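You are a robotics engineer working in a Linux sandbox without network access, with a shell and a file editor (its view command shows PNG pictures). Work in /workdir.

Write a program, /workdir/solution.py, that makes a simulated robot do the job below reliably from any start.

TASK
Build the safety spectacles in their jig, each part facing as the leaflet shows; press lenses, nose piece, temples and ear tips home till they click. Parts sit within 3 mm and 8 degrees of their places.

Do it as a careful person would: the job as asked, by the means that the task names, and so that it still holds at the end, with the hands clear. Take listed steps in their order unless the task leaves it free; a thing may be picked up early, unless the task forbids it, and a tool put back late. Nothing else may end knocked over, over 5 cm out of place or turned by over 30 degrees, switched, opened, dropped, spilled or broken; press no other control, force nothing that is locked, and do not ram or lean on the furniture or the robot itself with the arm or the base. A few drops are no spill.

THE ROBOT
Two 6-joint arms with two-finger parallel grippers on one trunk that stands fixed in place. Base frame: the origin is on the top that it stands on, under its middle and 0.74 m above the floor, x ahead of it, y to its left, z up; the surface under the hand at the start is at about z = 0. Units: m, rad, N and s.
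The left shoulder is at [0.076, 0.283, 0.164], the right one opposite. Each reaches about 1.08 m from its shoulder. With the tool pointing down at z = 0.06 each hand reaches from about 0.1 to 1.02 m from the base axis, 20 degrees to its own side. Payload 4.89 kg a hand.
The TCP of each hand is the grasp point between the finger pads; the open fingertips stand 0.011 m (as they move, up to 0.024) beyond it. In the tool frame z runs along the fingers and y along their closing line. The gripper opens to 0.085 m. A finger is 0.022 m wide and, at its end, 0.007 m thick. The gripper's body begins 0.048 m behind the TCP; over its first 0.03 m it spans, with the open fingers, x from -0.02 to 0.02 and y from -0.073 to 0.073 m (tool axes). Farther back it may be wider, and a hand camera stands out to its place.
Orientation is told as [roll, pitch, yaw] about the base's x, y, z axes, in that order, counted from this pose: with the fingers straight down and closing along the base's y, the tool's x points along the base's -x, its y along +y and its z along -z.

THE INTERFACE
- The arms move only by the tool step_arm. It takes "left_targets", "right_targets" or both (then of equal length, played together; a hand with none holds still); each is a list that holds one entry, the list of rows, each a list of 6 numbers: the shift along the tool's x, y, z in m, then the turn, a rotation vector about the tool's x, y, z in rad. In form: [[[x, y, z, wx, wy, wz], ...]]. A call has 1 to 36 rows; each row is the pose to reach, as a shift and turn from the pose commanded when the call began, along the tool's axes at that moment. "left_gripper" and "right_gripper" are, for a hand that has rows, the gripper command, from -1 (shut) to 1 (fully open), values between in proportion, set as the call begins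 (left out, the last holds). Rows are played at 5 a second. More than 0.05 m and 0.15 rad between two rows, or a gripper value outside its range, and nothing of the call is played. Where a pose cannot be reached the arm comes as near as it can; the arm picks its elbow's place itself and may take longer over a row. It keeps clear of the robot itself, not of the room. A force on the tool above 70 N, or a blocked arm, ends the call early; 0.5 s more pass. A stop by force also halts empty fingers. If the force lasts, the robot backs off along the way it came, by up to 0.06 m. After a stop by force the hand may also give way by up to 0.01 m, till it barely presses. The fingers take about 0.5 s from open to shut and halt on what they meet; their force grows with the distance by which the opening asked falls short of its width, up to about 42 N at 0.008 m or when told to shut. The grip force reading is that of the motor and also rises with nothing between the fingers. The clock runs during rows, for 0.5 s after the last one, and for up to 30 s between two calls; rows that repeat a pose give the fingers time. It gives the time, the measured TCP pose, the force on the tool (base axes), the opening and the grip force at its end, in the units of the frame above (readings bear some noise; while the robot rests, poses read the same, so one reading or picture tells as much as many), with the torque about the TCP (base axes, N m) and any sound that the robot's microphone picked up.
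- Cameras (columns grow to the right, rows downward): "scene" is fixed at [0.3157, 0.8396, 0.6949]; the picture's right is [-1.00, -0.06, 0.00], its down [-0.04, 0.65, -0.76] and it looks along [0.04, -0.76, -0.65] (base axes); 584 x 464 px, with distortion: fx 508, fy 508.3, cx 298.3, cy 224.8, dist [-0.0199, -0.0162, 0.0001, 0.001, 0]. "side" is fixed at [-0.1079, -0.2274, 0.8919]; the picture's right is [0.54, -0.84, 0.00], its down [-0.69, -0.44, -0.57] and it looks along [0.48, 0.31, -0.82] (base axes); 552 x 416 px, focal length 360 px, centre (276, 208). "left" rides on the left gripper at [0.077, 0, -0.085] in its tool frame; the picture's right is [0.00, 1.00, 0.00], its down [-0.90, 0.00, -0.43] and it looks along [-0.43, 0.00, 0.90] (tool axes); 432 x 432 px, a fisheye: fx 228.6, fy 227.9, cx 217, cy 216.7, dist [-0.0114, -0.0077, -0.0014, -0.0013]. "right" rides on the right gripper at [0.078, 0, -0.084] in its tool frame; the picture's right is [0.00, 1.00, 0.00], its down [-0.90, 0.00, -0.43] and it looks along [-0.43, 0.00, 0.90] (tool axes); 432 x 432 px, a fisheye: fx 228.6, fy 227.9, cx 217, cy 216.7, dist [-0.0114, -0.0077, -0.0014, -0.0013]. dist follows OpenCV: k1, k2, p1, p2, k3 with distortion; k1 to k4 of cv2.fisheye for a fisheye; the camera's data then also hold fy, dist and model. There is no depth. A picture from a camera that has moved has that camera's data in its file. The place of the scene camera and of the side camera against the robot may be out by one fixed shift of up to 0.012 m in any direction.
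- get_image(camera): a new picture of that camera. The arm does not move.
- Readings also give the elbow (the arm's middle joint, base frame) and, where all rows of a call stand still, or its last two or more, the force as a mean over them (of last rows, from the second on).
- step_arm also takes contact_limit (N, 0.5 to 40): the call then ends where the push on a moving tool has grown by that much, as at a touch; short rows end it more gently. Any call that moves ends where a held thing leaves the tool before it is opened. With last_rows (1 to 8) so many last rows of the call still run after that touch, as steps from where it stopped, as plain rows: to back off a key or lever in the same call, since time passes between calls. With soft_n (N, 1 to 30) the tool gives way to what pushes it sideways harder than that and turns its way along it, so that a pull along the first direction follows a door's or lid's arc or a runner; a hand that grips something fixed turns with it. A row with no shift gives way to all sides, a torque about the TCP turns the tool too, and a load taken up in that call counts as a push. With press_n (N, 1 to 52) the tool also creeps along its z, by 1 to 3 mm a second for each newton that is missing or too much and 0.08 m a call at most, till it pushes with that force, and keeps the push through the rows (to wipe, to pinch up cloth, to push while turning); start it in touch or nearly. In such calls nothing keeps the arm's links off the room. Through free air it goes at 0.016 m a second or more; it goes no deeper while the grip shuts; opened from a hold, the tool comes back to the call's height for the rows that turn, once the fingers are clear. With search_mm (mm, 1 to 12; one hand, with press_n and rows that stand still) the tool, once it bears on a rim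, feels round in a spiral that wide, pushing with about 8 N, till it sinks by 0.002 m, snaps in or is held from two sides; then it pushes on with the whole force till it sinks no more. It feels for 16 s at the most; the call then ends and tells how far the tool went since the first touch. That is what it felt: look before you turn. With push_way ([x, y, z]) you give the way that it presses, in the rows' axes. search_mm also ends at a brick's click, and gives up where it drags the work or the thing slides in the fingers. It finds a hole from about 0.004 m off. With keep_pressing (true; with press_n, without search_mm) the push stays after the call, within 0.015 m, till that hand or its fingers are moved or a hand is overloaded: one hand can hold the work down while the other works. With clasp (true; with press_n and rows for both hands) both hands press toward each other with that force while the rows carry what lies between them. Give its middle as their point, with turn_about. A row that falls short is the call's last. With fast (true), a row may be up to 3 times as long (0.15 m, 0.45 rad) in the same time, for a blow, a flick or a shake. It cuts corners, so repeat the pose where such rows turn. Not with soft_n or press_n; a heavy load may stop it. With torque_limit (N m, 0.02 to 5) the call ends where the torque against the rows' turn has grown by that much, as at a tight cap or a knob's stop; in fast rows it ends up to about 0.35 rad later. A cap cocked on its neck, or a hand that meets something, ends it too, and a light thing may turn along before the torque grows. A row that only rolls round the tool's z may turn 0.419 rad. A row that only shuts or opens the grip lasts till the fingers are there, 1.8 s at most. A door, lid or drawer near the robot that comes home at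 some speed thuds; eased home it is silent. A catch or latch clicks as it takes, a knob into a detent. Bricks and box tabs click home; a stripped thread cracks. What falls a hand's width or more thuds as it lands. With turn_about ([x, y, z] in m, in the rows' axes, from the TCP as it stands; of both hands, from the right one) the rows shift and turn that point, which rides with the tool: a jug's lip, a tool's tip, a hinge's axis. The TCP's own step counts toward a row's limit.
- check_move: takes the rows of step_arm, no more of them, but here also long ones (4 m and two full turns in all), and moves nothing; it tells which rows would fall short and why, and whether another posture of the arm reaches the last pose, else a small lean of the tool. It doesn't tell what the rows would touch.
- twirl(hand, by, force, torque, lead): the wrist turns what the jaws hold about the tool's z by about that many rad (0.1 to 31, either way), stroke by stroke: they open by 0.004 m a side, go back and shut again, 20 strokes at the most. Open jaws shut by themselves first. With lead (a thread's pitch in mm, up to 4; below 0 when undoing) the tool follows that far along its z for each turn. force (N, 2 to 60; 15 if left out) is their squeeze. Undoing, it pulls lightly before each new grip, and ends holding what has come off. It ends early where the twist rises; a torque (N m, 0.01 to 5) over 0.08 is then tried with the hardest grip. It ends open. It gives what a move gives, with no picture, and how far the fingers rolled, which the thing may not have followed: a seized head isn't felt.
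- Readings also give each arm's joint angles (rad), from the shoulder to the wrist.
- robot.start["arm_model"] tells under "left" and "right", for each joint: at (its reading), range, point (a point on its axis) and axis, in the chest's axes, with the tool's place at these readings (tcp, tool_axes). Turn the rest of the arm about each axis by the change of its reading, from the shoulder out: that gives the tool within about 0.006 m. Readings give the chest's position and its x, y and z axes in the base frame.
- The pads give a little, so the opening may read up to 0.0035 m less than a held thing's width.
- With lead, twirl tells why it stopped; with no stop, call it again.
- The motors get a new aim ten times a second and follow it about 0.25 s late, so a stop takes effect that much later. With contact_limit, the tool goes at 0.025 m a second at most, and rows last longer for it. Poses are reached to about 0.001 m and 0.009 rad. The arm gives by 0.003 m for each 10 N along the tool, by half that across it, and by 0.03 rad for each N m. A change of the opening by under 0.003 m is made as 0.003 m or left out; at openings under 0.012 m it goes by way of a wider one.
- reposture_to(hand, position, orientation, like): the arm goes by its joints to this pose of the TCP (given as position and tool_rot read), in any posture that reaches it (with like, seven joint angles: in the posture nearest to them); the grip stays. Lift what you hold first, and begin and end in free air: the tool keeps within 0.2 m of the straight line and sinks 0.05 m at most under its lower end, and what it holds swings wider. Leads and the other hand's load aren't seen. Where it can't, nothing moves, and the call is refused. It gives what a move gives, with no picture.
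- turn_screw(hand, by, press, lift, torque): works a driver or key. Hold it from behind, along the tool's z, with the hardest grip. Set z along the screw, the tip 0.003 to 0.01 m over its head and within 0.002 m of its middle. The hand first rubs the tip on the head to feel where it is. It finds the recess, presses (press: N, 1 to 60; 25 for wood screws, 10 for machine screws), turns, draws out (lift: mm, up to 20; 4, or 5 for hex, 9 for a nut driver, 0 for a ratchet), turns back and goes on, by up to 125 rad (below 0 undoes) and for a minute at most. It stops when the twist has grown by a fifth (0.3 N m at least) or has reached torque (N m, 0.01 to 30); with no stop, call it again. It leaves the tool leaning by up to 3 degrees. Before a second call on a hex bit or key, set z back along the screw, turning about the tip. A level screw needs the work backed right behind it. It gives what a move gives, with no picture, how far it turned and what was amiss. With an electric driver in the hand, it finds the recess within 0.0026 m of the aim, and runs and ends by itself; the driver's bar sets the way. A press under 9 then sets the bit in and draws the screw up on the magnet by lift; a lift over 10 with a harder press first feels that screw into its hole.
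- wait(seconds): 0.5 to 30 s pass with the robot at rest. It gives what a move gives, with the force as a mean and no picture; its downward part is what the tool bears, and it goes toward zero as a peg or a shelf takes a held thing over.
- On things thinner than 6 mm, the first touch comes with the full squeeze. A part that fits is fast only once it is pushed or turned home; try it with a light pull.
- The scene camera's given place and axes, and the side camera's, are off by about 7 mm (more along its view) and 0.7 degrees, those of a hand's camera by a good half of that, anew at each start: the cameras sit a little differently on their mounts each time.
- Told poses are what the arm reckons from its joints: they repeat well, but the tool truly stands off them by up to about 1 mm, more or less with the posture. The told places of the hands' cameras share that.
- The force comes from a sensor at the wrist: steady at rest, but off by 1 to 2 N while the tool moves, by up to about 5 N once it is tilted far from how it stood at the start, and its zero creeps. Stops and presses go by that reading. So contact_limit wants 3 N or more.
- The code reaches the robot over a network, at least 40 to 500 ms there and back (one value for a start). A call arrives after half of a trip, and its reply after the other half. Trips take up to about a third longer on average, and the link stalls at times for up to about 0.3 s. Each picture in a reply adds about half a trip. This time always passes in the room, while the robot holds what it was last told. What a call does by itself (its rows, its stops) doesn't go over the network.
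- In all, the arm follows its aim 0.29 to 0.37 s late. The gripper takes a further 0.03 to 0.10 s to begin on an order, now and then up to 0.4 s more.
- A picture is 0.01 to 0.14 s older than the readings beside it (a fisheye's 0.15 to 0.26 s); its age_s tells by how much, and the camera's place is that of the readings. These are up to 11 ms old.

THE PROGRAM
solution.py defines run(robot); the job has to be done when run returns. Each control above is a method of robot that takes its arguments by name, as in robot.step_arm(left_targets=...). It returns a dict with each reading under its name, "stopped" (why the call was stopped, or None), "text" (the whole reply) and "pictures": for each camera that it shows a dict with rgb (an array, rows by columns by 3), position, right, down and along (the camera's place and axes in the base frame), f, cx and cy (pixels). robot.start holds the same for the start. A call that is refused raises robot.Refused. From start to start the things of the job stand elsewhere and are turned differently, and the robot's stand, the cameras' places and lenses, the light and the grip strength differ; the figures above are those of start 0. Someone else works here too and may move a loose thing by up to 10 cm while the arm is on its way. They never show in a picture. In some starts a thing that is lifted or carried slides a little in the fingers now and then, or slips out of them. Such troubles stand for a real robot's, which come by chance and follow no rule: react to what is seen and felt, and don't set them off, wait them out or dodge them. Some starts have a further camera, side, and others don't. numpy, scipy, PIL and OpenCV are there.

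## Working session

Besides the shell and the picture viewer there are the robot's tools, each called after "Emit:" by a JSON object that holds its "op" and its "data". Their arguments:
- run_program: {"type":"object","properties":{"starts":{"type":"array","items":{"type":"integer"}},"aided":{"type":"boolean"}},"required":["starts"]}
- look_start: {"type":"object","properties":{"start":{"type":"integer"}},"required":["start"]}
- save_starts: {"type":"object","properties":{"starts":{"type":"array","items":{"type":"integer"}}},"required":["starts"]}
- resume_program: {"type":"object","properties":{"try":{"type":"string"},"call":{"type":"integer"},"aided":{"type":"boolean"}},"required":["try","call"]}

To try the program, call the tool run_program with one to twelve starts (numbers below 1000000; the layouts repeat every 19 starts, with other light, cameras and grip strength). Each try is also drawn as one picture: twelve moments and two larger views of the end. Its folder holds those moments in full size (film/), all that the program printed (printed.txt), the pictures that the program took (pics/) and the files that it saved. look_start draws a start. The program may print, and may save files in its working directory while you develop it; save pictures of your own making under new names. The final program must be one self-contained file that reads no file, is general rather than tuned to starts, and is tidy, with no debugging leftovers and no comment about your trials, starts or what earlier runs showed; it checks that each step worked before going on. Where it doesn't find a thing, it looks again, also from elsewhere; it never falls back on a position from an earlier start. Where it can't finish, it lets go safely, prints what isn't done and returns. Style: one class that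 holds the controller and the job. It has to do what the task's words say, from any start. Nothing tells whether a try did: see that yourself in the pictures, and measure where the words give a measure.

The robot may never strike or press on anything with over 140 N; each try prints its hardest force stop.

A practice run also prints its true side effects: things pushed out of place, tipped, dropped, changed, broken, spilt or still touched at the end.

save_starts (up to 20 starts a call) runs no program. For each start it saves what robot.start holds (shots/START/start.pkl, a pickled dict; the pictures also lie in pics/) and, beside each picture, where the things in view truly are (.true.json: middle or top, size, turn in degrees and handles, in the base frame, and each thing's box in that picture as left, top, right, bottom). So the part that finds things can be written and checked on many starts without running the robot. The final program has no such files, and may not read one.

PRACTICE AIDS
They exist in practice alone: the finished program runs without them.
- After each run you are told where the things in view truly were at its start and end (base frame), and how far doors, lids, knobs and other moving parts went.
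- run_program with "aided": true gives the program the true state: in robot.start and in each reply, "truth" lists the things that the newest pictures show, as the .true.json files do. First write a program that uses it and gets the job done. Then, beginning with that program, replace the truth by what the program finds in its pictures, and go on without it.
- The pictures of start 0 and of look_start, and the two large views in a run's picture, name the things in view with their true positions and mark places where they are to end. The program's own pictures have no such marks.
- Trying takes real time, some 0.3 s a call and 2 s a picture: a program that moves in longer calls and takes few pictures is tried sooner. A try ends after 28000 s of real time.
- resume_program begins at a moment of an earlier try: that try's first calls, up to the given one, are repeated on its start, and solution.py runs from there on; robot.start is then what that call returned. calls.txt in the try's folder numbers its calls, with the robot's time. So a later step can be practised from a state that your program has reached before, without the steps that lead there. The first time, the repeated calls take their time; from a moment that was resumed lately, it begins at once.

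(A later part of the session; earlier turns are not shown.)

```bash
cd /workdir; cat src/00_head.py src/10_geometry.py src/15_shapes.py src/20_arm.py
```

```text
"""Builds the safety spectacles in their jig."""
import functools
import itertools
import re
from types import SimpleNamespace

import cv2
import numpy as np
from numpy.linalg import norm
from scipy import ndimage
from scipy.spatial import ConvexHull
from scipy.spatial.distance import cdist
from scipy.spatial.transform import Rotation

MM = 0.001


# ---------------------------------------------------------------- poses

def pose(place=(0.0, 0.0, 0.0), axes=None):
    """A 4 x 4 pose from a place and a rotation matrix."""
    T = np.eye(4)
    T[:3, 3] = place
    if axes is not None:
        T[:3, :3] = axes
    return T


def shift(x=0.0, y=0.0, z=0.0):
    return pose((x, y, z))


def turn(axis, degrees):
    return pose(axes=Rotation.from_euler(axis, degrees, degrees=True).as_matrix())


def twist(step):
    """The pose of a shift and a rotation vector, given as six numbers."""
    return pose(step[:3], cv2.Rodrigues(np.array(step[3:], float))[0])


def untwist(T):
    return np.concatenate([T[:3, 3], Rotation.from_matrix(T[:3, :3]).as_rotvec()])


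def nudge(T, step):
    """T shifted, and turned about its own origin, along the outer axes."""
    return pose(T[:3, 3] + step[:3], twist(step)[:3, :3] @ T[:3, :3])


def between(A, B):
    """The six numbers that nudge A onto B."""
    return untwist(pose(B[:3, 3] - A[:3, 3], B[:3, :3] @ A[:3, :3].T))


def inverse(T):
    return pose(-T[:3, :3].T @ T[:3, 3], T[:3, :3].T)


def apply(T, points):
    return np.asarray(points) @ T[:3, :3].T + T[:3, 3]


def gap(A, B):
    """Distance in m and angle in degrees between two poses."""
    step = between(A, B)
    return norm(step[:3]), np.degrees(norm(step[3:]))


def tilt(T):
    """Degrees between a pose's z axis and the vertical."""
    return np.degrees(np.arccos(np.clip(T[2, 2], -1, 1)))


def heading(T):
    return np.degrees(np.arctan2(T[1, 0], T[0, 0]))


# ---------------------------------------------------------------- the things, as convex pieces
# All share the frame's axes: x along the frame, y toward its brow, z up. Sizes are given in mm.

def block(x0, x1, y0, y1, z0, z1):
    return np.array(list(itertools.product((x0, x1), (y0, y1), (z0, z1)))) * MM


def oval(half_x, half_y, z, fullness):
    angle = (np.arange(32) + 0.5) * np.pi / 16
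    x, y = (np.sign(v) * np.abs(v) ** 0.8 for v in (np.cos(angle), np.sin(angle)))
    radius = (np.abs(x) ** fullness + np.abs(y) ** fullness) ** (-1 / fullness)
    return np.column_stack([half_x * radius * x, half_y * radius * y, np.full(32, z)]) * MM


def section(half_x, y0, y1, z0, z1, bevel=0.0):
    """A cut through a rod, from its edge at (y0, z0) to that at (y1, z1)."""
    corners = ((bevel, 0), (0, 0.15), (0, 0.85), (bevel, 1)) if bevel else ((0, 0), (0, 1))
    return MM * np.array([(side * (half_x - cut), y0 + (y1 - y0) * at, z0 + (z1 - z0) * at)
                          for side in (-1, 1) for cut, at in corners])


def rod(*sections):
    return [np.concatenate(pair) for pair in zip(sections, sections[1:])]


def frame_shape():
    pieces = [block(-8.5, 8.5, 2.8, 15.2, 0, 5.6)]
    rim = np.stack([oval(27.8, 20.55, 0, 3.47), oval(27.8, 20.55, 5.0, 3.47),
                    oval(23.0, 15.55, 1.5, 3.65), oval(23.0, 15.55, 0, 3.65)], axis=1)
    for side in (-1, 1):
        pieces += [np.concatenate([rim[k], rim[k - 1]]) + [side * 0.033, 0, 0] for k in range(32)]
        pieces += [block(side * 61.5, side * 71.5, 1, 17, 0, 7.5), block(side * 58, side * 63, 1, 14.2, 0, 5)]
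    return pieces


def nose_wing(side):
    return np.concatenate([block(side * 2.4, side * 6.2, -5, -5, 0.2, 9.6),
                           block(side * 6.3, side * 9.5, -21.7, -21.7, 0.3, 10.0)])


SHIELD_WING = ((-7.6, 0), (-30.7, 0), (-28.7, 15.7), (-19.5, 30.3), (-10.1, 34.7), (-7.6, 34.0))
SHAPES = {
    "frame": frame_shape(),
    "lens": [np.concatenate([oval(24.1, 16.7, 0, 3.7), oval(24.35, 16.9, 7.4, 3.7)])],
    "nose piece": [block(-5.9, 5.9, -5, 5, 0, 9.6), block(-1.9, 1.9, -2.9, 2.9, -4.9, 0),
                   nose_wing(-1), nose_wing(1)],
    "temple": rod(section(2.3, -5.5, 5.5, 0, 0), section(2.2, -5.4, 5.5, 30, 30),
                  section(1.85, -0.5, 5.5, 88, 88), section(1.85, -0.4, 5.5, 115, 115)),
    "side shield": [block(-4.55, 4.55, -7.7, 7.7, 0, 24),
                    MM * np.array([(x, y, z) for x in (-1.15, 1.15) for y, z in SHIELD_WING])],
    "ear tip": rod(section(4.5, -6, 6, 0, 0, 1.5), section(4.5, -6, 6, 15, 15, 1.5),
                   section(4.1, -7.2, 2.6, 22.9, 25.9, 1.5), section(4.1, -13.9, -6.5, 33.7, 38.7, 1.5),
                   section(3.3, -18.7, -12.8, 42, 43, 1.5)),
    "holder": [block(-85, 85, -70, 70, 0, 12)] + [
        piece for y in (-34, 38) for piece in (block(-66, -54, y - 9, y + 9, 12, 30),
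                                               block(-2, 2, y - 5, y + 5, 12, 30))],
    "lens rest": [block(-85, 85, -70, 70, 0, 12), block(-61, -29, 16, 46, 12, 21),
                  block(29, 61, 16, 46, 12, 21)],
    "jig": [block(-99, 99, -44, 44, 0, 8), block(-81, 81, -32, 32, 8, 26), block(-79, 79, -26, 26, 26, 31)],
}
SHAPES["leaflet"] = [block(-210, 210, 0, 40, 0, 298)]
SOCKETS = [shift(-0.06, y, 0.012) for y in (-0.034, 0.038)]
JIG_HEIGHT = 0.026
TABLE = ((-0.02, -0.58), (0.66, 0.66))
COLOURS = {"frame": "blue", "lens": "amber", "nose piece": "orange", "temple": "striped",
           "side shield": "smoke", "ear tip": "orange", "holder": "solid", "lens rest": "solid"}
# How each part can rest, the way in which it is built in coming first.
ON_A_SIDE = [np.eye(4), turn("y", 90), turn("y", -90)]
RESTS = {"lens": [np.eye(4), turn("x", 180), turn("x", 90), turn("x", -90)],
         "nose piece": [turn("x", 15), turn("x", 180), turn("x", -90),
                        turn("y", 90) @ turn("z", -8), turn("y", -90) @ turn("z", 8)],
         "temple": ON_A_SIDE, "side shield": ON_A_SIDE, "ear tip": ON_A_SIDE}
# Coarser stand-ins, for keeping clear of things.
BULK = dict(SHAPES, frame=[block(-61, 61, -20.5, 20.5, 0, 5.5), block(-71.5, -61.5, 1, 17, 0, 7.5),
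                           block(61.5, 71.5, 1, 17, 0, 7.5)],
            lens=[block(-24.3, 24.3, -11, 11, 0, 7.5), block(-21.5, 21.5, -15, 15, 0, 7.5),
                  block(-16, 16, -16.9, 16.9, 0, 7.5)])
# Where the pads may grip: closing axis, spot, width, ideal depth of the spot behind the fingertips,
# and whether the part can be built in from that grip.
HOLDS = {"lens": [("y", (0, 0, 5.5), 33.8, 3, True), ("x", (0, 0, 5.5), 48.7, 3, True)],
         "nose piece": [("x", (0, 2.5, 7), 11.8, 2.5, True), ("y", (0, -8, 5), 26.7, 3, False)],
         "temple": [("x", (0, 2.5, 85), 3.8, 15, True), ("y", (0, 2.5, 100), 5.9, 3, True)],
         "side shield": [("x", (0, 0, 14), 9.1, 5, True), ("x", (0, -20, 13), 2.3, 5, True),
                         ("y", (0, -11, 11), 37.2, 3, False)],
         "ear tip": [("x", (0, 0, 12), 9, 5, True), ("y", (0, 0, 8), 12, 3, True)]}
# The leaflet's steps in their order: the part and its seat in the frame's axes.
STEPS = [(kind, shift(side * x * MM, y * MM, z * MM)) for kind, x, y, z in (
    ("lens", 33, 0, 1.5), ("nose piece", 0, 9, 5.6), ("temple", 66.5, 9, 7.5),
    ("side shield", 66.5, 9, 7.5), ("ear tip", 66.5, 11.6, 108.6)) for side in ((-1, 1) if x else (0,))]
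# The height above its seat at which a part meets the rim, and that at which it waits to be pressed.
RIM = {"lens": 0.004, "nose piece": 0.005, "temple": 0.0065, "side shield": 0.115, "ear tip": 0.014}
CATCH = {"lens": 0.001, "nose piece": 0.001, "temple": 0.0012, "side shield": 0.0, "ear tip": 0.0102}
APPROACH = {"lens": 0.03, "nose piece": 0.035, "temple": 0.06, "side shield": 0.045, "ear tip": 0.05}
TALLEST = {"lens": 0.08, "nose piece": 0.08, "temple": 0.16, "side shield": 0.19, "ear tip": 0.2}
STANDING = ("lens", "nose piece", "side shield")
AKIN = {"amber": ("amber",), "orange": ("orange", "striped"), "striped": ("striped", "blue", "orange"),
        "smoke": ("smoke",)}


# ---------------------------------------------------------------- arm and hand

HANDS = ("left", "right")
OTHER = {"left": "right", "right": "left"}
DOWN = pose(axes=np.diag([-1.0, 1.0, -1.0]))
WIDEST = 0.085
SPARE = 0.007
CAMERA = np.array([0.0775, 0.0, -0.0845])


def hand_pose(place, yaw=0.0, lean=0.0):
    """A tool pose with the fingers down; a positive lean lowers the camera's side."""
    return pose(place) @ turn("z", yaw) @ turn("y", -lean) @ DOWN


def finger_reach(opening):
    """How far the fingertips stand beyond the TCP: they swing on an arc as they shut."""
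    return np.sqrt(0.05715 ** 2 - (opening / 2 - 0.0053) ** 2) - 0.0328


def arm_build(model, chest):
    """The lengths and joint ranges of an arm, from the robot's description of it."""
    point, axis = np.array(model["point"]), np.array(model["axis"])
    side = np.sign(axis[0][2])
    across = side * axis[1]
    tool_z = np.array(model["tool_axes"])[2]
    wrist = point[6] + tool_z * ((point[5] - point[6]) @ tool_z)
    return SimpleNamespace(
        base=point[0] + chest, side=side, ranges=np.array(model["range"])[[0, 1, 3, 4, 5, 6]],
        upper=norm(np.cross(point[3] - point[1], across)), fore=norm(np.cross(point[4] - point[3], across)),
        shoulder=(point[1] - point[0]) @ across, offset=(point[5] - point[0]) @ across,
        wrist=norm(wrist - point[5]), hand=norm(model["tcp"] - wrist))


def wrist_axes(arm, place, tool_z):
    """The wrist's place, the arm's bearing, its sideways axis and the middle wrist axis."""
    wrist = place - arm.hand * tool_z
    x, y = (wrist - arm.base)[:2]
    bearing = np.arctan2(y, x) - arm.side * np.arcsin(min(1.0, arm.offset / np.hypot(x, y)))
    across = np.array([-np.sin(bearing), np.cos(bearing), 0.0])
    middle = np.cross(tool_z, across)
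    return wrist, bearing, across, middle / (norm(middle) + 1e-9)


def posture(arm, T):
    """The elbow-up posture at a tool pose: joints, their room to the limits, links as capsules."""
    tool_z = T[:3, 2]
    wrist, bearing, across, middle = wrist_axes(arm, T[:3, 3], tool_z)
    ahead, inward = np.array([across[1], -across[0], 0.0]), arm.side * across
    knuckle = wrist - arm.wrist * middle
    out, up = (knuckle - arm.base) @ ahead, (knuckle - arm.base)[2]
    bend = np.arccos(np.clip((out ** 2 + up ** 2 - arm.upper ** 2 - arm.fore ** 2)
                             / (2 * arm.upper * arm.fore), -1, 1))
    lift = np.arctan2(out, up) - np.arctan2(arm.fore * np.sin(bend), arm.upper + arm.fore * np.cos(bend))
    joints = np.array([
        arm.side * bearing, lift, bend, lift + bend + np.arctan2(middle[2], middle @ ahead),
        np.arccos(np.clip(tool_z @ inward, -1, 1)), np.arctan2(T[:3, 1] @ middle, -T[:3, 0] @ middle)])
    room = min((joints - arm.ranges[:, 0]).min(), (arm.ranges[:, 1] - joints).min(),
               bend - 0.35, np.sin(joints[4]) - 0.3, 4 * ((wrist - arm.base) @ ahead - 0.08))
    elbow = arm.base + arm.upper * (np.sin(lift) * ahead + [0.0, 0.0, np.cos(lift)])
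    forearm_end = knuckle - arm.offset * inward
    links = [(arm.base * [1, 1, 0], arm.base, 0.07),
             (arm.base, arm.base + (arm.shoulder + 0.02) * inward, 0.064),
             (arm.base + arm.shoulder * inward, elbow + arm.shoulder * inward, 0.052),
             (elbow, elbow + (arm.shoulder + 0.02) * inward, 0.064),
             (elbow, forearm_end, 0.044),
             (forearm_end - 0.025 * inward, knuckle, 0.044),
             (knuckle - 0.025 * middle, wrist, 0.044),
             (wrist - 0.025 * tool_z, T[:3, 3] - 0.105 * tool_z, 0.044)]
    return SimpleNamespace(joints=joints, room=room, links=links)


def straight(A, B, stride=0.045):
    """Poses from A to B, a row apart, the last being B."""
    step = between(A, B)
    count = max(1, int(np.ceil(max(norm(step[:3]) / stride, norm(step[3:]) / 0.14))))
    return [nudge(A, step * k / count) for k in range(1, count + 1)]


def swing(arm, A, B):
    """Like straight, but the hand turns the way round that its last joint allows."""
    rolls = [posture(arm, T).joints[5] for T in (A, B)]
    count = max(len(straight(A, B)), int(abs(rolls[1] - rolls[0]) / 0.14))
    while True:
        way = [A]
        for share in np.arange(1, count + 1) / count:
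            blend = A + share * (B - A)
            tool_z = blend[:3, 2] / norm(blend[:3, 2])
            middle = wrist_axes(arm, blend[:3, 3], tool_z)[3]
            unrolled = pose(blend[:3, 3], np.array([-middle, np.cross(middle, tool_z), tool_z]).T)
            way.append(unrolled @ turn("z", np.degrees(rolls[0] + share * (rolls[1] - rolls[0]))))
        rows = [T for before, after in zip(way, way[1:]) for T in straight(before, after)]
        if len(rows) == count or count > 60:
            return rows
        count += 1 + count // 8


def filled(x, y, z, step, radius):
    """Balls (x, y, z, radius) that fill a box given by its three ranges in mm."""
    axes = [np.linspace(low + radius, high - radius, int(np.ceil((high - low - 2 * radius) / step)) + 1)
            for low, high in (x, y, z)]
    return np.array([(*place, radius) for place in itertools.product(*axes)]) * MM


# A finger, measured from the middle of its tip's inner edge, and what stays still on the hand.
FINGER = np.concatenate([filled((-11, 11), (0, 7), (-10, 0), 3, 0.5),
                         filled((-11, 11), (0, 7), (-38, -8), 4, 3.4),
                         filled((-8, 8), (5, 13.5), (-40, -6), 4, 4),
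                         filled((-14, 14), (0, 32), (-58, -39), 7, 7)])
PALM = np.concatenate([filled((-20, 20), (-44, 44), (-105, -49), 12, 12),
                       filled((-16, 16), (-70, 70), (-78, -52), 12, 12),
                       filled((67, 102), (-19, 19), (-119, -82), 9, 9),
                       filled((36, 76), (-10, 10), (-128, -102), 10, 9)])


@functools.lru_cache(maxsize=500)
def finger_balls(opening):
    """Balls that fill both fingers at an opening, in the tool's axes."""
    finger = FINGER + [0, opening / 2, finger_reach(opening), 0]
    knuckle = np.linspace([0, opening / 2 + 0.022, finger_reach(opening) - 0.05, 0.017],
                          [0, 0.057, -0.066, 0.017], 5)
    half = np.concatenate([finger, knuckle])
    return np.concatenate([half, half * [1, -1, 1, 1]])


def finger_blocks(opening):
    """The two fingers' ends as blocks, a little wider than they are."""
    half, tip = opening / 2 / MM + 0.3, finger_reach(opening) / MM
    return [block(-12, 12, side * half, side * (half + thick), tip - 45, tip - short)
            for side in (-1, 1) for thick, short in ((7.5, -0.7), (14, 5))]


def hand_balls(opening):
    return np.concatenate([finger_balls(opening), PALM])


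def link_balls(links):
    return np.concatenate([np.linspace([*a, r], [*b, r], int(norm(b - a) / 0.025) + 2) for a, b, r in links])


def carry(T, balls):
    return np.column_stack([apply(T, balls[:, :3]), balls[:, 3]])


def solids(T, shape):
    """The boxes round a shape's pieces at the pose T, each as its pose and half sizes."""
    return [(T @ pose((piece.min(0) + piece.max(0)) / 2), (piece.max(0) - piece.min(0)) / 2) for piece in shape]


def packed(boxes):
    """Boxes as arrays: poses, half sizes and half extents along the base's axes."""
    poses, half = (np.array(column) for column in zip(*boxes))
    return poses, half, (np.abs(poses[:, :3, :3]) @ half[..., None])[..., 0]


def clearance(balls, pack):
    """The least distance between balls and packed boxes, up to 0.04; below zero where they overlap."""
    poses, half, extent = pack
    low, high = (balls[:, :3] - balls[:, 3:]).min(0) - 0.04, (balls[:, :3] + balls[:, 3:]).max(0) + 0.04
    near = ((poses[:, :3, 3] + extent > low) & (poses[:, :3, 3] - extent < high)).all(1)
    out = np.abs((balls[:, :3] - poses[near, None, :3, 3]) @ poses[near, :3, :3]) - half[near, None]
    return (norm(np.maximum(out, 0), axis=2) + np.minimum(out.max(2), 0) - balls[:, 3]).min(initial=0.04)


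def apart(some, others):
    """The least distance between two sets of balls."""
    return (cdist(some[:, :3], others[:, :3]) - some[:, 3:] - others[:, 3]).min()


POLE = solids(shift(-0.005, 0, 0.1) @ turn("y", -12), [block(-18, 18, -18, 18, 0, 700)])
POLE_PACK = packed(POLE)
TRUNK = POLE + solids(np.eye(4), [block(-44, 44, -44, 44, 0, 75), block(-100, 70, -28, 28, 75, 104)])
TRUNK_BALLS = link_balls([(np.array(a), np.array(b), radius) for a, b, radius in (
    ((0, 0, 0), (0, 0, 0.04), 0.05), ((-0.07, 0, 0.085), (0.045, 0, 0.085), 0.033),
    ((0, 0, 0.1), (-0.13, 0, 0.7), 0.022))])
PARKED = {"left": hand_pose((0.5, 0.42, 0.42)), "right": hand_pose((0.5, -0.42, 0.42))}


# ---------------------------------------------------------------- grips

@functools.cache
def skin(kind):
    """Points spread over and through a part."""
    pieces = []
    for piece in SHAPES[kind]:
        corners = piece[::3] if len(piece) > 16 else piece
        steps = int(np.ptp(piece, axis=0).max() / 0.002) + 2
        pieces.append(np.linspace(corners[:, None], corners[None], steps).reshape(-1, 3))
    points = np.concatenate(pieces)
    return points[np.unique(np.rint(points / 0.0015), axis=0, return_index=True)[1]]


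@functools.cache
def grips(kind):
    """The ways to hold a part, each with the tool's pose in the part's axes, the width and a cost."""
    points, found = skin(kind), []
    for rank, (axis, spot, width, ideal, builds) in enumerate(HOLDS[kind]):
        for angle, side, depth in itertools.product(range(-180, 180, 15), (0, -3, 3, -5.5, 5.5, -8, 8),
                                                    {ideal, 1.5, 3, 0.5 * ideal + 3}):
            tips = hand_pose(np.array(spot) * MM, 90 * (axis == "x"), angle) @ shift(side * MM, 0, depth * MM)
            x, y, z = apply(inverse(tips), points).T
            held = y[(np.abs(x) < 0.011) & (z < 0) & (z > -0.06)]
            if len(held) and abs(np.ptp(held) - width * MM) < 0.0016:
                tool = tips @ shift(0, (held.min() + held.max()) / 2, -finger_reach(np.ptp(held)))
                cost = 0.5 * rank + abs(depth - ideal) / ideal + (side / 8) ** 2
                found.append(SimpleNamespace(tool=tool, width=round(np.ptp(held), 4), builds=builds, cost=cost,
                                             group=(rank, angle)))
    return found


def roomy(kind, T, options, pack):
    """Those of the grips whose fingers have room round a part at T, shut and a little open."""
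    steepest = 65 if kind in STANDING else 95
    return [grip for grip in options if 180 - tilt(T @ grip.tool) < steepest and all(
        clearance(carry(T @ grip.tool, finger_balls(grip.width + spare)), pack) > 0.0006 for spare in (0, SPARE))]


def centred(kind, tool, width):
    """A tool's pose in a part's axes, once the closing pads have squared the part up between them."""
    T = inverse(tool)
    axis = T[:3, np.abs(T[1, :3]).argmax()]
    square = twist(np.concatenate([np.zeros(3), np.cross(axis * np.sign(axis[1]), (0, 1, 0))]))
    pad = shift(z=finger_reach(width) - 0.004)
    T = pad @ square @ inverse(pad) @ T
    x, y, z = apply(T, skin(kind)).T
    held = y[(np.abs(x) < 0.011) & (z < finger_reach(width))]
    return inverse(shift(y=-(held.min() + held.max()) / 2 if len(held) else 0.0) @ T)
```

```bash
cd /workdir; cat src/30_vision.py
```

```text
# ---------------------------------------------------------------- pictures

def ramp(value, zero, one):
    return np.clip((value - zero) / (one - zero), 0, 1).astype(np.float32)


def colour_maps(rgb):
    """How well each pixel fits each colour of the job, with the green mat as the reference."""
    red, green, blue = np.log(cv2.GaussianBlur(rgb, (0, 0), 0.5) + 4).transpose(2, 0, 1)
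    mat = (green - red > 0.4) & (green - blue > 0.05) & (green > 3.5)
    level = np.median(green)
    if mat.sum() > 2000:
        level = np.median(green[mat])
        red = red - np.clip(np.median((red - green)[mat]) + 0.68, -0.08, 0.08)
        blue = blue - np.clip(np.median((blue - green)[mat]) + 0.18, -0.08, 0.08)
    redder = red - green - 0.45 * (green - blue)
    maps = {"blue": ramp(blue - np.maximum(red, green), 0.12, 0.32),
            "orange": ramp(red - green, 0.15, 0.38) * ramp(redder, -0.15, 0.0),
            "amber": ramp(green - blue, 0.4, 0.8) * ramp(red - green, -0.15, 0.0) * ramp(redder, 0.1, -0.05),
            "solid": ramp(green - (red + blue) / 2, 0.33, 0.2)}
    maps["striped"] = np.minimum(maps["blue"] + maps["orange"], 1)
    greener = green - (red + blue) / 2
    usual = np.clip(cv2.medianBlur(np.clip(400 * greener, 0, 255).astype(np.uint8), 61) / 400, 0.24, 0.42)
    darker = cv2.medianBlur(np.clip(40 * green, 0, 255).astype(np.uint8), 61) / 40 - green
    grey = (ramp(greener / usual - 0.35 * np.clip(darker, 0, 0.8), 0.78, 0.55)
            * (1 - maps["blue"]) * ramp(red - blue, 0.3, 0.15))
    maps["slate"] = grey * ramp(blue - red, -0.06, 0.02) * ramp(green - level, 0.5, 0.3)
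    maps["dusky"] = grey * np.maximum(ramp(darker, 0.08, 0.3), ramp(blue - red, 0.13, 0.22))
    return maps


def pixels(view, points):
    """Where points, given in a hand camera's own axes, show in its fisheye picture."""
    radius = np.hypot(points[..., 0], points[..., 1]) + 1e-12
    angle = np.arctan2(radius, points[..., 2])
    a2, k = np.minimum(angle * angle, 1.7), view.dist
    bent = angle * (1 + a2 * (k[0] + a2 * (k[1] + a2 * (k[2] + a2 * k[3]))))
    return points[..., :2] * (bent / radius)[..., None] * view.focal + view.centre


def sample(image, uv):
    """The image's values at the pixels uv; zero outside it."""
    flat = uv.reshape(-1, 2).astype(np.float32)
    grid = np.concatenate([flat, np.zeros((256 - len(flat) % 256, 2), np.float32)])
    values = cv2.remap(image, grid.reshape(-1, 256, 2), None, cv2.INTER_LINEAR)
    return values.reshape(len(grid), -1)[:len(flat)].reshape(uv.shape[:-1] + image.shape[2:])


def outline(view, shape, T, spacing=2.0):
    """Points on the outline of a shape whose pose in the camera's axes is T.

    Gives for each point the two corners it lies between, its share of the way, and the outward
    direction in the picture.
    """
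    corners = apply(T, np.concatenate(shape))
    sight = corners.mean(0) / norm(corners.mean(0))
    right = np.cross([0.0, 1.0, 0.0], sight)
    right /= norm(right)
    depth = np.maximum(corners @ sight, 0.35 * norm(corners, axis=1))
    fine = 2.0
    flat = corners @ np.array([right, np.cross(sight, right)]).T / depth[:, None]
    flat = ((flat - flat.min(0)) * view.focal[0] * fine + 8).astype(np.float32)
    filled = np.zeros(flat.max(0).astype(int)[::-1] + 9, np.uint8)
    first, second, count = [], [], 0
    for piece in shape:
        hull = cv2.convexHull(flat[count:count + len(piece)], returnPoints=False)[:, 0] + count
        cv2.fillConvexPoly(filled, (flat[hull] * 16).astype(np.int32), 1, shift=4)
        first.append(hull)
        second.append(np.roll(hull, -1))
        count += len(piece)
    first, second = np.concatenate(first), np.concatenate(second)
    sides = flat[second] - flat[first]
    lengths = norm(sides, axis=1) + 1e-9
    ends = np.cumsum(lengths)
    at = np.arange(0.5 * spacing * fine, ends[-1] - 1e-3, spacing * fine)
    side = np.searchsorted(ends, at)
    share = (1 - (ends[side] - at) / lengths[side])[:, None]
    first, second = first[side], second[side]
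    outward = sides[side][:, ::-1] * [1, -1] / lengths[side, None]
    beyond = np.rint(flat[first] + share * sides[side] + 1.5 * fine * outward).astype(int)
    free = filled[beyond[:, 1], beyond[:, 0]] == 0
    first, second, share = first[free], second[free], share[free]
    way = corners[second] - corners[first]
    points = corners[first] + share * way
    tangent = pixels(view, points + 1e-3 * way) - pixels(view, points)
    return first, second, share, tangent[:, ::-1] * [1, -1] / (norm(tangent, axis=1)[:, None] + 1e-15)


def find_edges(view, likeness, uv, outward, reach):
    """How far along outward from uv a coloured area ends, in pixels, and how clearly (0 to 1)."""
    steps = np.arange(-reach - 3, reach + 3.01, 0.5)
    line = uv[:, None] + steps[None, :, None] * outward[:, None]
    total = np.cumsum(sample(likeness, line), axis=1)
    middle = np.arange(6, len(steps) - 6)
    drop = (total[:, middle - 1] - total[:, middle - 6] - total[:, middle + 5] + total[:, middle]) / 5
    best = np.argmax(drop * (1 - 0.4 * (steps[middle] / reach) ** 2), axis=1)
    offset, clear = steps[middle][best], drop[np.arange(len(uv)), best]
    near = np.arange(-2.25, 2.3, 0.5)
    for _ in range(2):
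        line = uv[:, None] + (offset[:, None] + near)[..., None] * outward[:, None]
        colour = sample(view.rgb, line)
        inner, outer = colour[:, :2].mean(1), colour[:, -2:].mean(1)
        contrast = ((inner - outer) ** 2).sum(1)
        cover = ((colour - outer[:, None]) * (inner - outer)[:, None]).sum(2) / (contrast[:, None] + 1e-6)
        offset = offset + np.clip(0.5 * cover[:, 1:-1].sum(1) - 2.0, -1, 1) * contrast / (contrast + 60)
    seen = sample(view.open, line).min(1) > 0.99
    return offset, np.clip(2.5 * clear - 0.4, 0, 1) * contrast / (contrast + 100) * seen, seen


def hidden(eye, points, boxes):
    """Which of the points have one of the boxes between them and the eye."""
    behind = np.zeros(len(points), bool)
    if not boxes or not len(points):
        return behind
    poses, half, extent = packed(boxes)
    low, high = np.minimum(points.min(0), eye), np.maximum(points.max(0), eye)
    near = ((poses[:, :3, 3] + extent > low) & (poses[:, :3, 3] - extent < high)).all(1)
    way = (points - eye).T.astype(np.float32)
    short = 1 - 0.002 / norm(way, axis=0)
    for T, size in zip(poses[near], half[near]):
        start, pace = (eye - T[:3, 3]) @ T[:3, :3], 1 / (T[:3, :3].T.astype(np.float32) @ way + 1e-9)
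        middle, span = -start.astype(np.float32)[:, None] * pace, size.astype(np.float32)[:, None] * np.abs(pace)
        enter, leave = (middle - span).max(0), (middle + span).min(0)
        behind |= (enter < leave) & (leave > 0) & (enter < short)
    return behind


def freedom(T, spread, about=None):
    """The ways in which the pose T may be off, a column each.

    The spread is three mm and three degrees, along and round the axes of the pose about.
    """
    about = pose(T[:3, 3]) if about is None else about
    axes = about[:3, :3]
    ways = np.block([[axes, np.cross(axes.T, T[:3, 3] - about[:3, 3]).T], [np.zeros((3, 3)), axes]])
    return ways * np.concatenate([np.array(spread[:3]) * MM, np.radians(spread[3:])])


def edge_terms(view, camera, shape, colour, T, boxes, reach):
    """For each visible point of an outline: how it moves with the thing and with the camera,
    how far off the edge in the picture is, and how clear that edge is."""
    local, corners = inverse(camera) @ T, np.concatenate(shape)
    first, second, share, outward = outline(view, shape, local)
    points = apply(local, corners[first] + share * (corners[second] - corners[first]))
    uv, placed = pixels(view, points), apply(camera, points)
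    offset, weight, seen = find_edges(view, view.maps[colour], uv, outward, reach)
    seen &= ~hidden(camera[:3, 3], placed, boxes)
    slope = np.column_stack([((pixels(view, points + step) - uv) * outward).sum(1) / 1e-5
                             for step in 1e-5 * np.eye(3)])
    outer = slope @ camera[:3, :3].T
    return np.column_stack([outer, np.cross(placed - T[:3, 3], outer), -slope, -np.cross(points, slope),
                            offset, weight])[seen]


def fit(shape, colour, T, views, ways, boxes=(), reaches=(6, 4, 2, 2), mount_spread=0.0):
    """Moves a shape in the given ways till its outline lies on the colour's edges in all views.

    With mount_spread, the camera's seat on the hand is found as well. The support is the share of
    the visible outline that has an edge under it, and count the number of its points.
    """
    start, moved = T, np.zeros(12)
    ways = np.block([[ways, np.zeros((6, 6))], [np.zeros((6, 6)), np.eye(6) * mount_spread]])
    for reach in reaches:
        mount = twist((ways @ moved)[6:])
        terms = np.concatenate([edge_terms(view, view.camera @ mount, shape, colour, T, boxes, reach)
                                for view in views])
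        slopes, offset, clear = terms[:, :12] @ ways, terms[:, 12], terms[:, 13]
        step = np.zeros(12)
        for scale in (0.6, 0.4, 0.25, 0.25, 0.25):
            weight = clear / (1 + ((slopes @ step - offset) / (scale * reach)) ** 2)
            normal = slopes.T @ (slopes * weight[:, None]) + np.eye(12)
            step = np.linalg.solve(normal, slopes.T @ (weight * offset) - moved)
        moved = moved + step
        T = nudge(start, (ways @ moved)[:6])
    support = (np.minimum(2 * clear, 1) * ramp(np.abs(slopes @ step - offset), 1.5, 0.5)).sum()
    return SimpleNamespace(pose=T, mount=twist((ways @ moved)[6:]), count=len(terms),
                           support=support / max(len(terms), 12))


def project(view, points):
    return pixels(view, apply(inverse(view.camera), points))


def sight_lines(view, uv):
    """The directions, in the camera's own axes, in which the pixels uv look."""
    flat = (uv - view.centre) / view.focal
    bent = norm(flat, axis=-1, keepdims=True) + 1e-12
    angle, k = bent, view.dist
    for _ in range(3):
        angle = bent / (1 + sum(k[n] * angle ** (2 * n + 2) for n in range(4)))
    return np.concatenate([flat / bent * np.sin(angle), np.cos(angle)], axis=-1)


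def silhouette(view, shape, T):
    """The pixels that a shape covers."""
    image = np.zeros(view.open.shape, np.uint8)
    local = inverse(view.camera) @ T
    for piece in shape:
        points = apply(local, piece)
        if np.ptp(piece, axis=0).max() > 0.08:
            points = np.linspace(points[:, None], points[None], 9).reshape(-1, 3)
            points = points[points[:, 2] > 0.3 * norm(points, axis=1)]
            if len(points) < 3:
                continue
        cv2.fillConvexPoly(image, cv2.convexHull(np.rint(pixels(view, points) * 16).astype(np.int32)), 1, shift=4)
    return image


def lattice(low, high, step):
    return np.stack(np.meshgrid(*(np.arange(a, b + 1e-9, step) for a, b in zip(low, high)), indexing="ij"), -1)


def votes(views, colour, points, boxes=(), radius=0.0005):
    """The mean fit of a colour within a radius of points, over the views that show them, and their number."""
    total = 0
    for view in views:
        width = 1 + int(np.ceil(2 * radius * view.focal[0] / view.camera[2, 3]))
        image = cv2.dilate(view.maps[colour] * view.open, np.ones((width, width), np.uint8))
        vote = sample(np.dstack([image * view.open, view.open]), project(view, points))
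        total = total + (vote * ~hidden(view.camera[:3, 3], points, boxes)[:, None] if boxes else vote)
    return total[..., 0] / (total[..., 1] + 1e-6), total[..., 1]


def match_flat(views, colour, height, patches, yaws, taken=()):
    """The best place on the table for a pattern of (x0, x1, y0, y1 in mm, weight) patches."""
    step = 0.003
    points = lattice((*TABLE[0], height), (*TABLE[1], height), step)[:, :, 0]
    share, count = votes(views, colour, points, radius=0)
    field = ((2 * share - 1) * np.minimum(count, 1)).astype(np.float32)
    for T, half in taken:
        field[(np.abs(apply(inverse(T), points))[..., :2] < half[:2] + 0.004).all(-1)] = -0.3
    size = np.ceil(max(np.hypot(*np.abs(patch[:4]).reshape(2, 2).max(1)) for patch in patches) * MM / step) * step
    around = lattice((-size, -size, 0), (size, size, 0), step)[:, :, 0]
    best = (-np.inf, None)
    for yaw in yaws:
        x, y = np.moveaxis(apply(turn("z", -yaw), around)[..., :2] / MM, -1, 0)
        pattern = np.zeros(x.shape, np.float32)
        for x0, x1, y0, y1, weight in patches:
            pattern[(x0 <= x) & (x <= x1) & (y0 <= y) & (y <= y1)] = weight
        score = cv2.filter2D(field, -1, pattern / np.abs(pattern).sum(), borderType=cv2.BORDER_CONSTANT)
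        if score.max() > best[0]:
            best = score.max(), pose(points.reshape(-1, 3)[score.argmax()] * [1, 1, 0]) @ turn("z", yaw)
    return best


def make_view(picture, balls):
    """A picture with its camera's data; balls fill the robot as it stood."""
    left, _, right = np.linalg.svd(np.array([picture[axis] for axis in ("right", "down", "along")], float).T)
    rgb = np.asarray(picture["rgb"], np.float32)
    return SimpleNamespace(
        rgb=rgb, maps=colour_maps(rgb), balls=balls, told=pose(picture["position"], left @ right),
        focal=np.array([picture["f"], picture["fy"]]), centre=np.array([picture["cx"], picture["cy"]]),
        dist=np.array(picture["dist"]))


def seat_view(view, mount):
    """Gives a view its true place and marks the pixels that the robot leaves open."""
    view.camera = view.told @ mount
    mask = np.zeros(view.rgb.shape[:2], np.uint8)
    cv2.circle(mask, tuple(np.rint(view.centre).astype(int)), int(1.02 * view.focal[0]), 1, -1)
    centres = apply(inverse(view.camera), view.balls[:, :3])
    distance, radius = norm(centres, axis=1), view.balls[:, 3]
    shown = (distance > radius + 0.02) & (centres[:, 2] > 0.2 * distance)
    sizes = 1.1 * view.focal[0] * np.arcsin(radius[shown] / distance[shown]) + 1.5
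    for (u, v), size in zip(16 * pixels(view, centres[shown]), 16 * sizes):
        cv2.circle(mask, (int(u), int(v)), int(size), 0, -1, shift=4)
    view.open = mask.astype(np.float32)
    return view


def in_jig(T):
    """The frame's pose T, laid level at the jig's height."""
    return shift(T[0, 3], T[1, 3], JIG_HEIGHT) @ turn("z", heading(T))


def find_frame(views):
    rims = [(-71, 71, -21, 21, 1), (-55, -11, -14, 14, -0.5), (11, 55, -14, 14, -0.5), (-7, 7, -21, 1, -0.5),
            (-72, -62, -21, 0, -0.5), (62, 72, -21, 0, -0.5)]
    return in_jig(match_flat(views, "blue", 0.03, [(-80, 80, -30, 30, -0.3)] + rims, range(-180, 180, 6))[1])


def find_leaflet(views):
    edge = [(-240, 240, -18, 30, -1), (-210, 210, 0, 30, 1)]
    return match_flat(views, "solid", 0.0, edge, range(-130, -49, 3))[1] @ turn("x", -27)


def find_plate(views, taken):
    return match_flat(views, "solid", 0.011, [(-100, 100, -85, 85, -2), (-85, 85, -70, 70, 1)],
                      range(0, 180, 4), taken)


def cover(view, things, margin):
    """The pixels that things cover, and those up to margin pixels from them."""
    image = np.zeros(view.open.shape, np.uint8)
    for thing in things:
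        image |= silhouette(view, SHAPES[thing.kind], thing.pose)
    return cv2.dilate(image, np.ones((2 * margin + 1,) * 2, np.uint8))


def shade_view(view, plates):
    """Adds the colour of the smoked shields, which shows otherwise against plates than against the mat."""
    view.maps["smoke"] = np.where(cover(view, plates, 1), view.maps["dusky"], view.maps["slate"])


def without(view, colour, explained, blanked):
    """A copy of a view in which explained things have lost a colour and blanked ones don't count."""
    copy = SimpleNamespace(**vars(view))
    copy.maps = {colour: view.maps[colour] * (1 - cover(view, explained, 2))}
    copy.open = view.open * (1 - cover(view, blanked, 3))
    return copy


def within(points, boxes, margin):
    inside = np.zeros(len(points), bool)
    for T, half in boxes:
        inside |= (np.abs(apply(inverse(T), points)) < half + margin).all(1)
    return inside


def lumps(views, colour, low, high, step, boxes):
    """The groups of points in space that have a colour in the views and lie outside the boxes."""
    grid = lattice(low, np.add(high, step), step)
    points = grid.reshape(-1, 3)
    rough = votes(views, colour, grid[::3, ::3, ::3] + step, radius=2 * step)[0] > 0.3
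    likely = np.flatnonzero(rough[np.ix_(*(np.arange(size) // 3 for size in grid.shape[:3]))])
    likely = likely[votes(views, colour, points[likely])[0] > 0.3]
    likely = likely[~within(points[likely], boxes, 0.002)]
    share, count = votes(views, colour, points[likely], boxes)
    filled = np.zeros(len(points), bool)
    filled[likely] = share * count > np.maximum(0.65 * count, min(1.4, 0.65 * len(views)))
    labels = ndimage.label(filled.reshape(grid.shape[:3]), np.ones((3, 3, 3)))[0].ravel()
    sizes = np.bincount(labels, minlength=1)[1:]
    return [points[labels == label] for label in np.argsort(-sizes)[:12] + 1 if sizes[label - 1] * step ** 3 > 1.5e-7]


def patch(view, colour, lump, step, boxes):
    """The pixels of a colour that belong to a lump, and those near it in which it could be seen."""
    uv = np.rint(project(view, lump)).astype(int)
    uv = uv[((uv >= 0) & (uv < view.open.shape[::-1])).all(1)]
    near = np.zeros(view.open.shape, np.uint8)
    near[uv[:, 1], uv[:, 0]] = 1
    distance = norm(lump.mean(0) - view.camera[:3, 3])
    away = cv2.distanceTransform(1 - near, cv2.DIST_L2, 3) * distance / view.focal[0]
    shown = (away < 0.03) & (view.open > 0)
    lines = sight_lines(view, np.argwhere(shown)[:, ::-1]) @ view.camera[:3, :3].T
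    stop = np.minimum(distance, (view.camera[2, 3] - np.percentile(lump[:, 2], 30)) / np.maximum(-lines[:, 2], 0.05))
    shown[shown] = ~hidden(view.camera[:3, 3], view.camera[:3, 3] + lines * stop[:, None], boxes)
    return view.maps[colour] * (away < 1.6 * step) * shown, shown


def grazing_planes(view, area, shown):
    """Planes through the camera that touch a patch of pixels from all sides, as (normal, offset)."""
    uv = np.argwhere(area > 0.5)[:, ::-1]
    if len(uv) < 8:
        return np.zeros((0, 4))
    lines = sight_lines(view, uv) @ view.camera[:3, :3].T
    sight, *across = np.linalg.svd(lines.mean(0)[None])[2]
    sight = sight * np.sign(sight @ lines[0])
    angle = np.arange(20) * np.pi / 10
    sides = np.column_stack([np.cos(angle), np.sin(angle)]) @ across
    extent = lines @ sides.T / (lines @ sight)[:, None]
    normals = sides - (extent.max(0) + 0.3 / view.focal[0])[:, None] * sight
    u, v = uv[extent.argmax(0)].T
    normals = normals[cv2.erode(shown.astype(np.uint8), np.ones((5, 5), np.uint8))[v, u] > 0]
    return np.column_stack([normals, normals @ view.camera[:3, 3]])


def wedge_in(corners, planes, turns):
    """For each rotation, the place at which the corners touch the planes best, and the misfit."""
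    normals = planes[:, :3]
    wanted = planes[:, 3] - np.concatenate([(normals @ some @ corners.T).max(2)
                                            for some in np.array_split(turns, len(turns) // 500 + 1)])
    solve = np.linalg.pinv(normals).T
    places = wanted @ solve
    for _ in range(3):
        places += np.clip(wanted - places @ normals.T, -0.0015, 0.0015) @ solve
    return places, np.log1p(((wanted - places @ normals.T) / 0.0015) ** 2).mean(1)


def likely_poses(kind, planes):
    """Distinct poses in which a part fits between grazing planes: resting ones, then any."""
    corners = np.concatenate(SHAPES[kind])
    corners = corners[ConvexHull(corners).vertices]
    random = np.random.default_rng(0)
    resting = np.array([(turn("z", yaw) @ rest)[:3, :3] for rest in RESTS[kind] for yaw in range(0, 360, 5)])
    free = Rotation.random(3000, random_state=random).as_matrix()
    for spread in (0.1, 0.04):
        best = free[np.argsort(wedge_in(corners, planes, free)[1])[:150]]
        free = Rotation.from_rotvec(random.normal(0, spread, (1500, 3))).as_matrix() @ np.repeat(best, 10, 0)
    found = []
    for turns in (resting, free):
        places, misfit = wedge_in(corners, planes, turns)
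        for _ in range(5):
            best = misfit.argmin()
            found.append(pose(places[best], turns[best]))
            misfit[np.einsum("nij,ij->n", turns, turns[best]) > 2.75] = np.inf
    return found


def overlap(shape, T, views, patches):
    """The share that a shape's pixels and a lump's pixels have in common."""
    both = either = 1e-6
    for view, (area, shown) in zip(views, patches):
        covered = area[(silhouette(view, shape, T) > 0) & shown]
        scale = norm(T[:3, 3] - view.camera[:3, 3])
        both += scale * covered.sum()
        either += scale * (len(covered) + area.sum() - covered.sum())
    return both / either


def rest_angle(kind, T):
    """Degrees from the nearest of a part's resting poses, and that pose's index."""
    angles = np.degrees(np.arccos(np.clip([rest[2, :3] @ T[2, :3] for rest in RESTS[kind]], -1, 1)))
    return angles.min(), angles.argmin()


def centre(kind, T):
    corners = np.concatenate(SHAPES[kind])
    return apply(T, (corners.min(0) + corners.max(0)) / 2)


def recognise(kind, lump, step, views, boxes, stands):
    """The pose of a part that explains a lump best, with a score from 0 to 1.

    Stands are poses in which a fixture could be holding it.
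    """
    shape, colour = SHAPES[kind], COLOURS[kind]
    patches = [patch(view, colour, lump, step, boxes) for view in views]
    planes = np.concatenate([grazing_planes(view, *one) for view, one in zip(views, patches)])
    if len(planes) < 16 or np.linalg.svd(planes[:, :3])[1][-1] < 0.3:
        return 0.0, None
    areas = np.array([area.sum() for area, _ in patches])
    best = [views[index] for index in np.argsort(-areas)[:8] if areas[index] > 8]

    def merit(T):
        sunk = ramp(-apply(T, np.concatenate(shape))[:, 2].min(), 0.003, 0.01)
        angle, rest = rest_angle(kind, T)
        return overlap(shape, T, views, patches) + (0.04 if rest else 0.08) * ramp(angle, 20, 5) - 0.3 * sunk

    guesses = [(T, (2, 2, 0.5, 0.5, 0.5, 1), 0.08) for T in stands if norm(centre(kind, T) - lump.mean(0)) < 0.03]
    guesses += [(T, (3, 3, 3, 6, 6, 6), 0.0) for T in sorted(likely_poses(kind, planes), key=merit)[-4:]]
    results = []
    for T, spread, bonus in guesses:
        found = fit(shape, colour, T, best, freedom(T, spread, pose(centre(kind, T))), boxes, (4, 3, 2))
        results.append((0.6 * merit(found.pose) + 0.4 * found.support + bonus, found.pose))
    return max(results, key=lambda result: result[0])


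def warmth(views, T):
    """How much redder than blue the top of a plate at T is."""
    points = apply(T, lattice((-0.07, -0.06, 0.012), (0.07, 0.06, 0.012), 0.01).reshape(-1, 3))
    colours = np.concatenate([sample(view.rgb, project(view, points))[sample(view.open, project(view, points)) > 0.9]
                              for view in views])
    return np.median(np.log((colours[:, 0] + 4) / (colours[:, 2] + 4)))


def find_clutter(views):
    """Boxes round whatever is left standing on the mat in the views."""
    grid = lattice((*TABLE[0], 0.008), (*TABLE[1], 0.2), 0.012)
    share, count = votes(views, "solid", grid, radius=0)
    filled = np.cumprod((share > 0.8) & (count > 1.5), axis=2).sum(2)
    boxes = []
    for i, j in itertools.product(range(0, filled.shape[0], 3), range(0, filled.shape[1], 3)):
        tile = filled[i:i + 3, j:j + 3]
        if (tile > 0).sum() > 1:
            cells = grid[i:i + 3, j:j + 3, 0][tile > 0]
            low, high = cells.min(0) - 0.008, cells.max(0) + (0.008, 0.008, 0.012 * tile.max())
            boxes.append((pose((low + high) / 2), (high - low) / 2))
    return boxes
```

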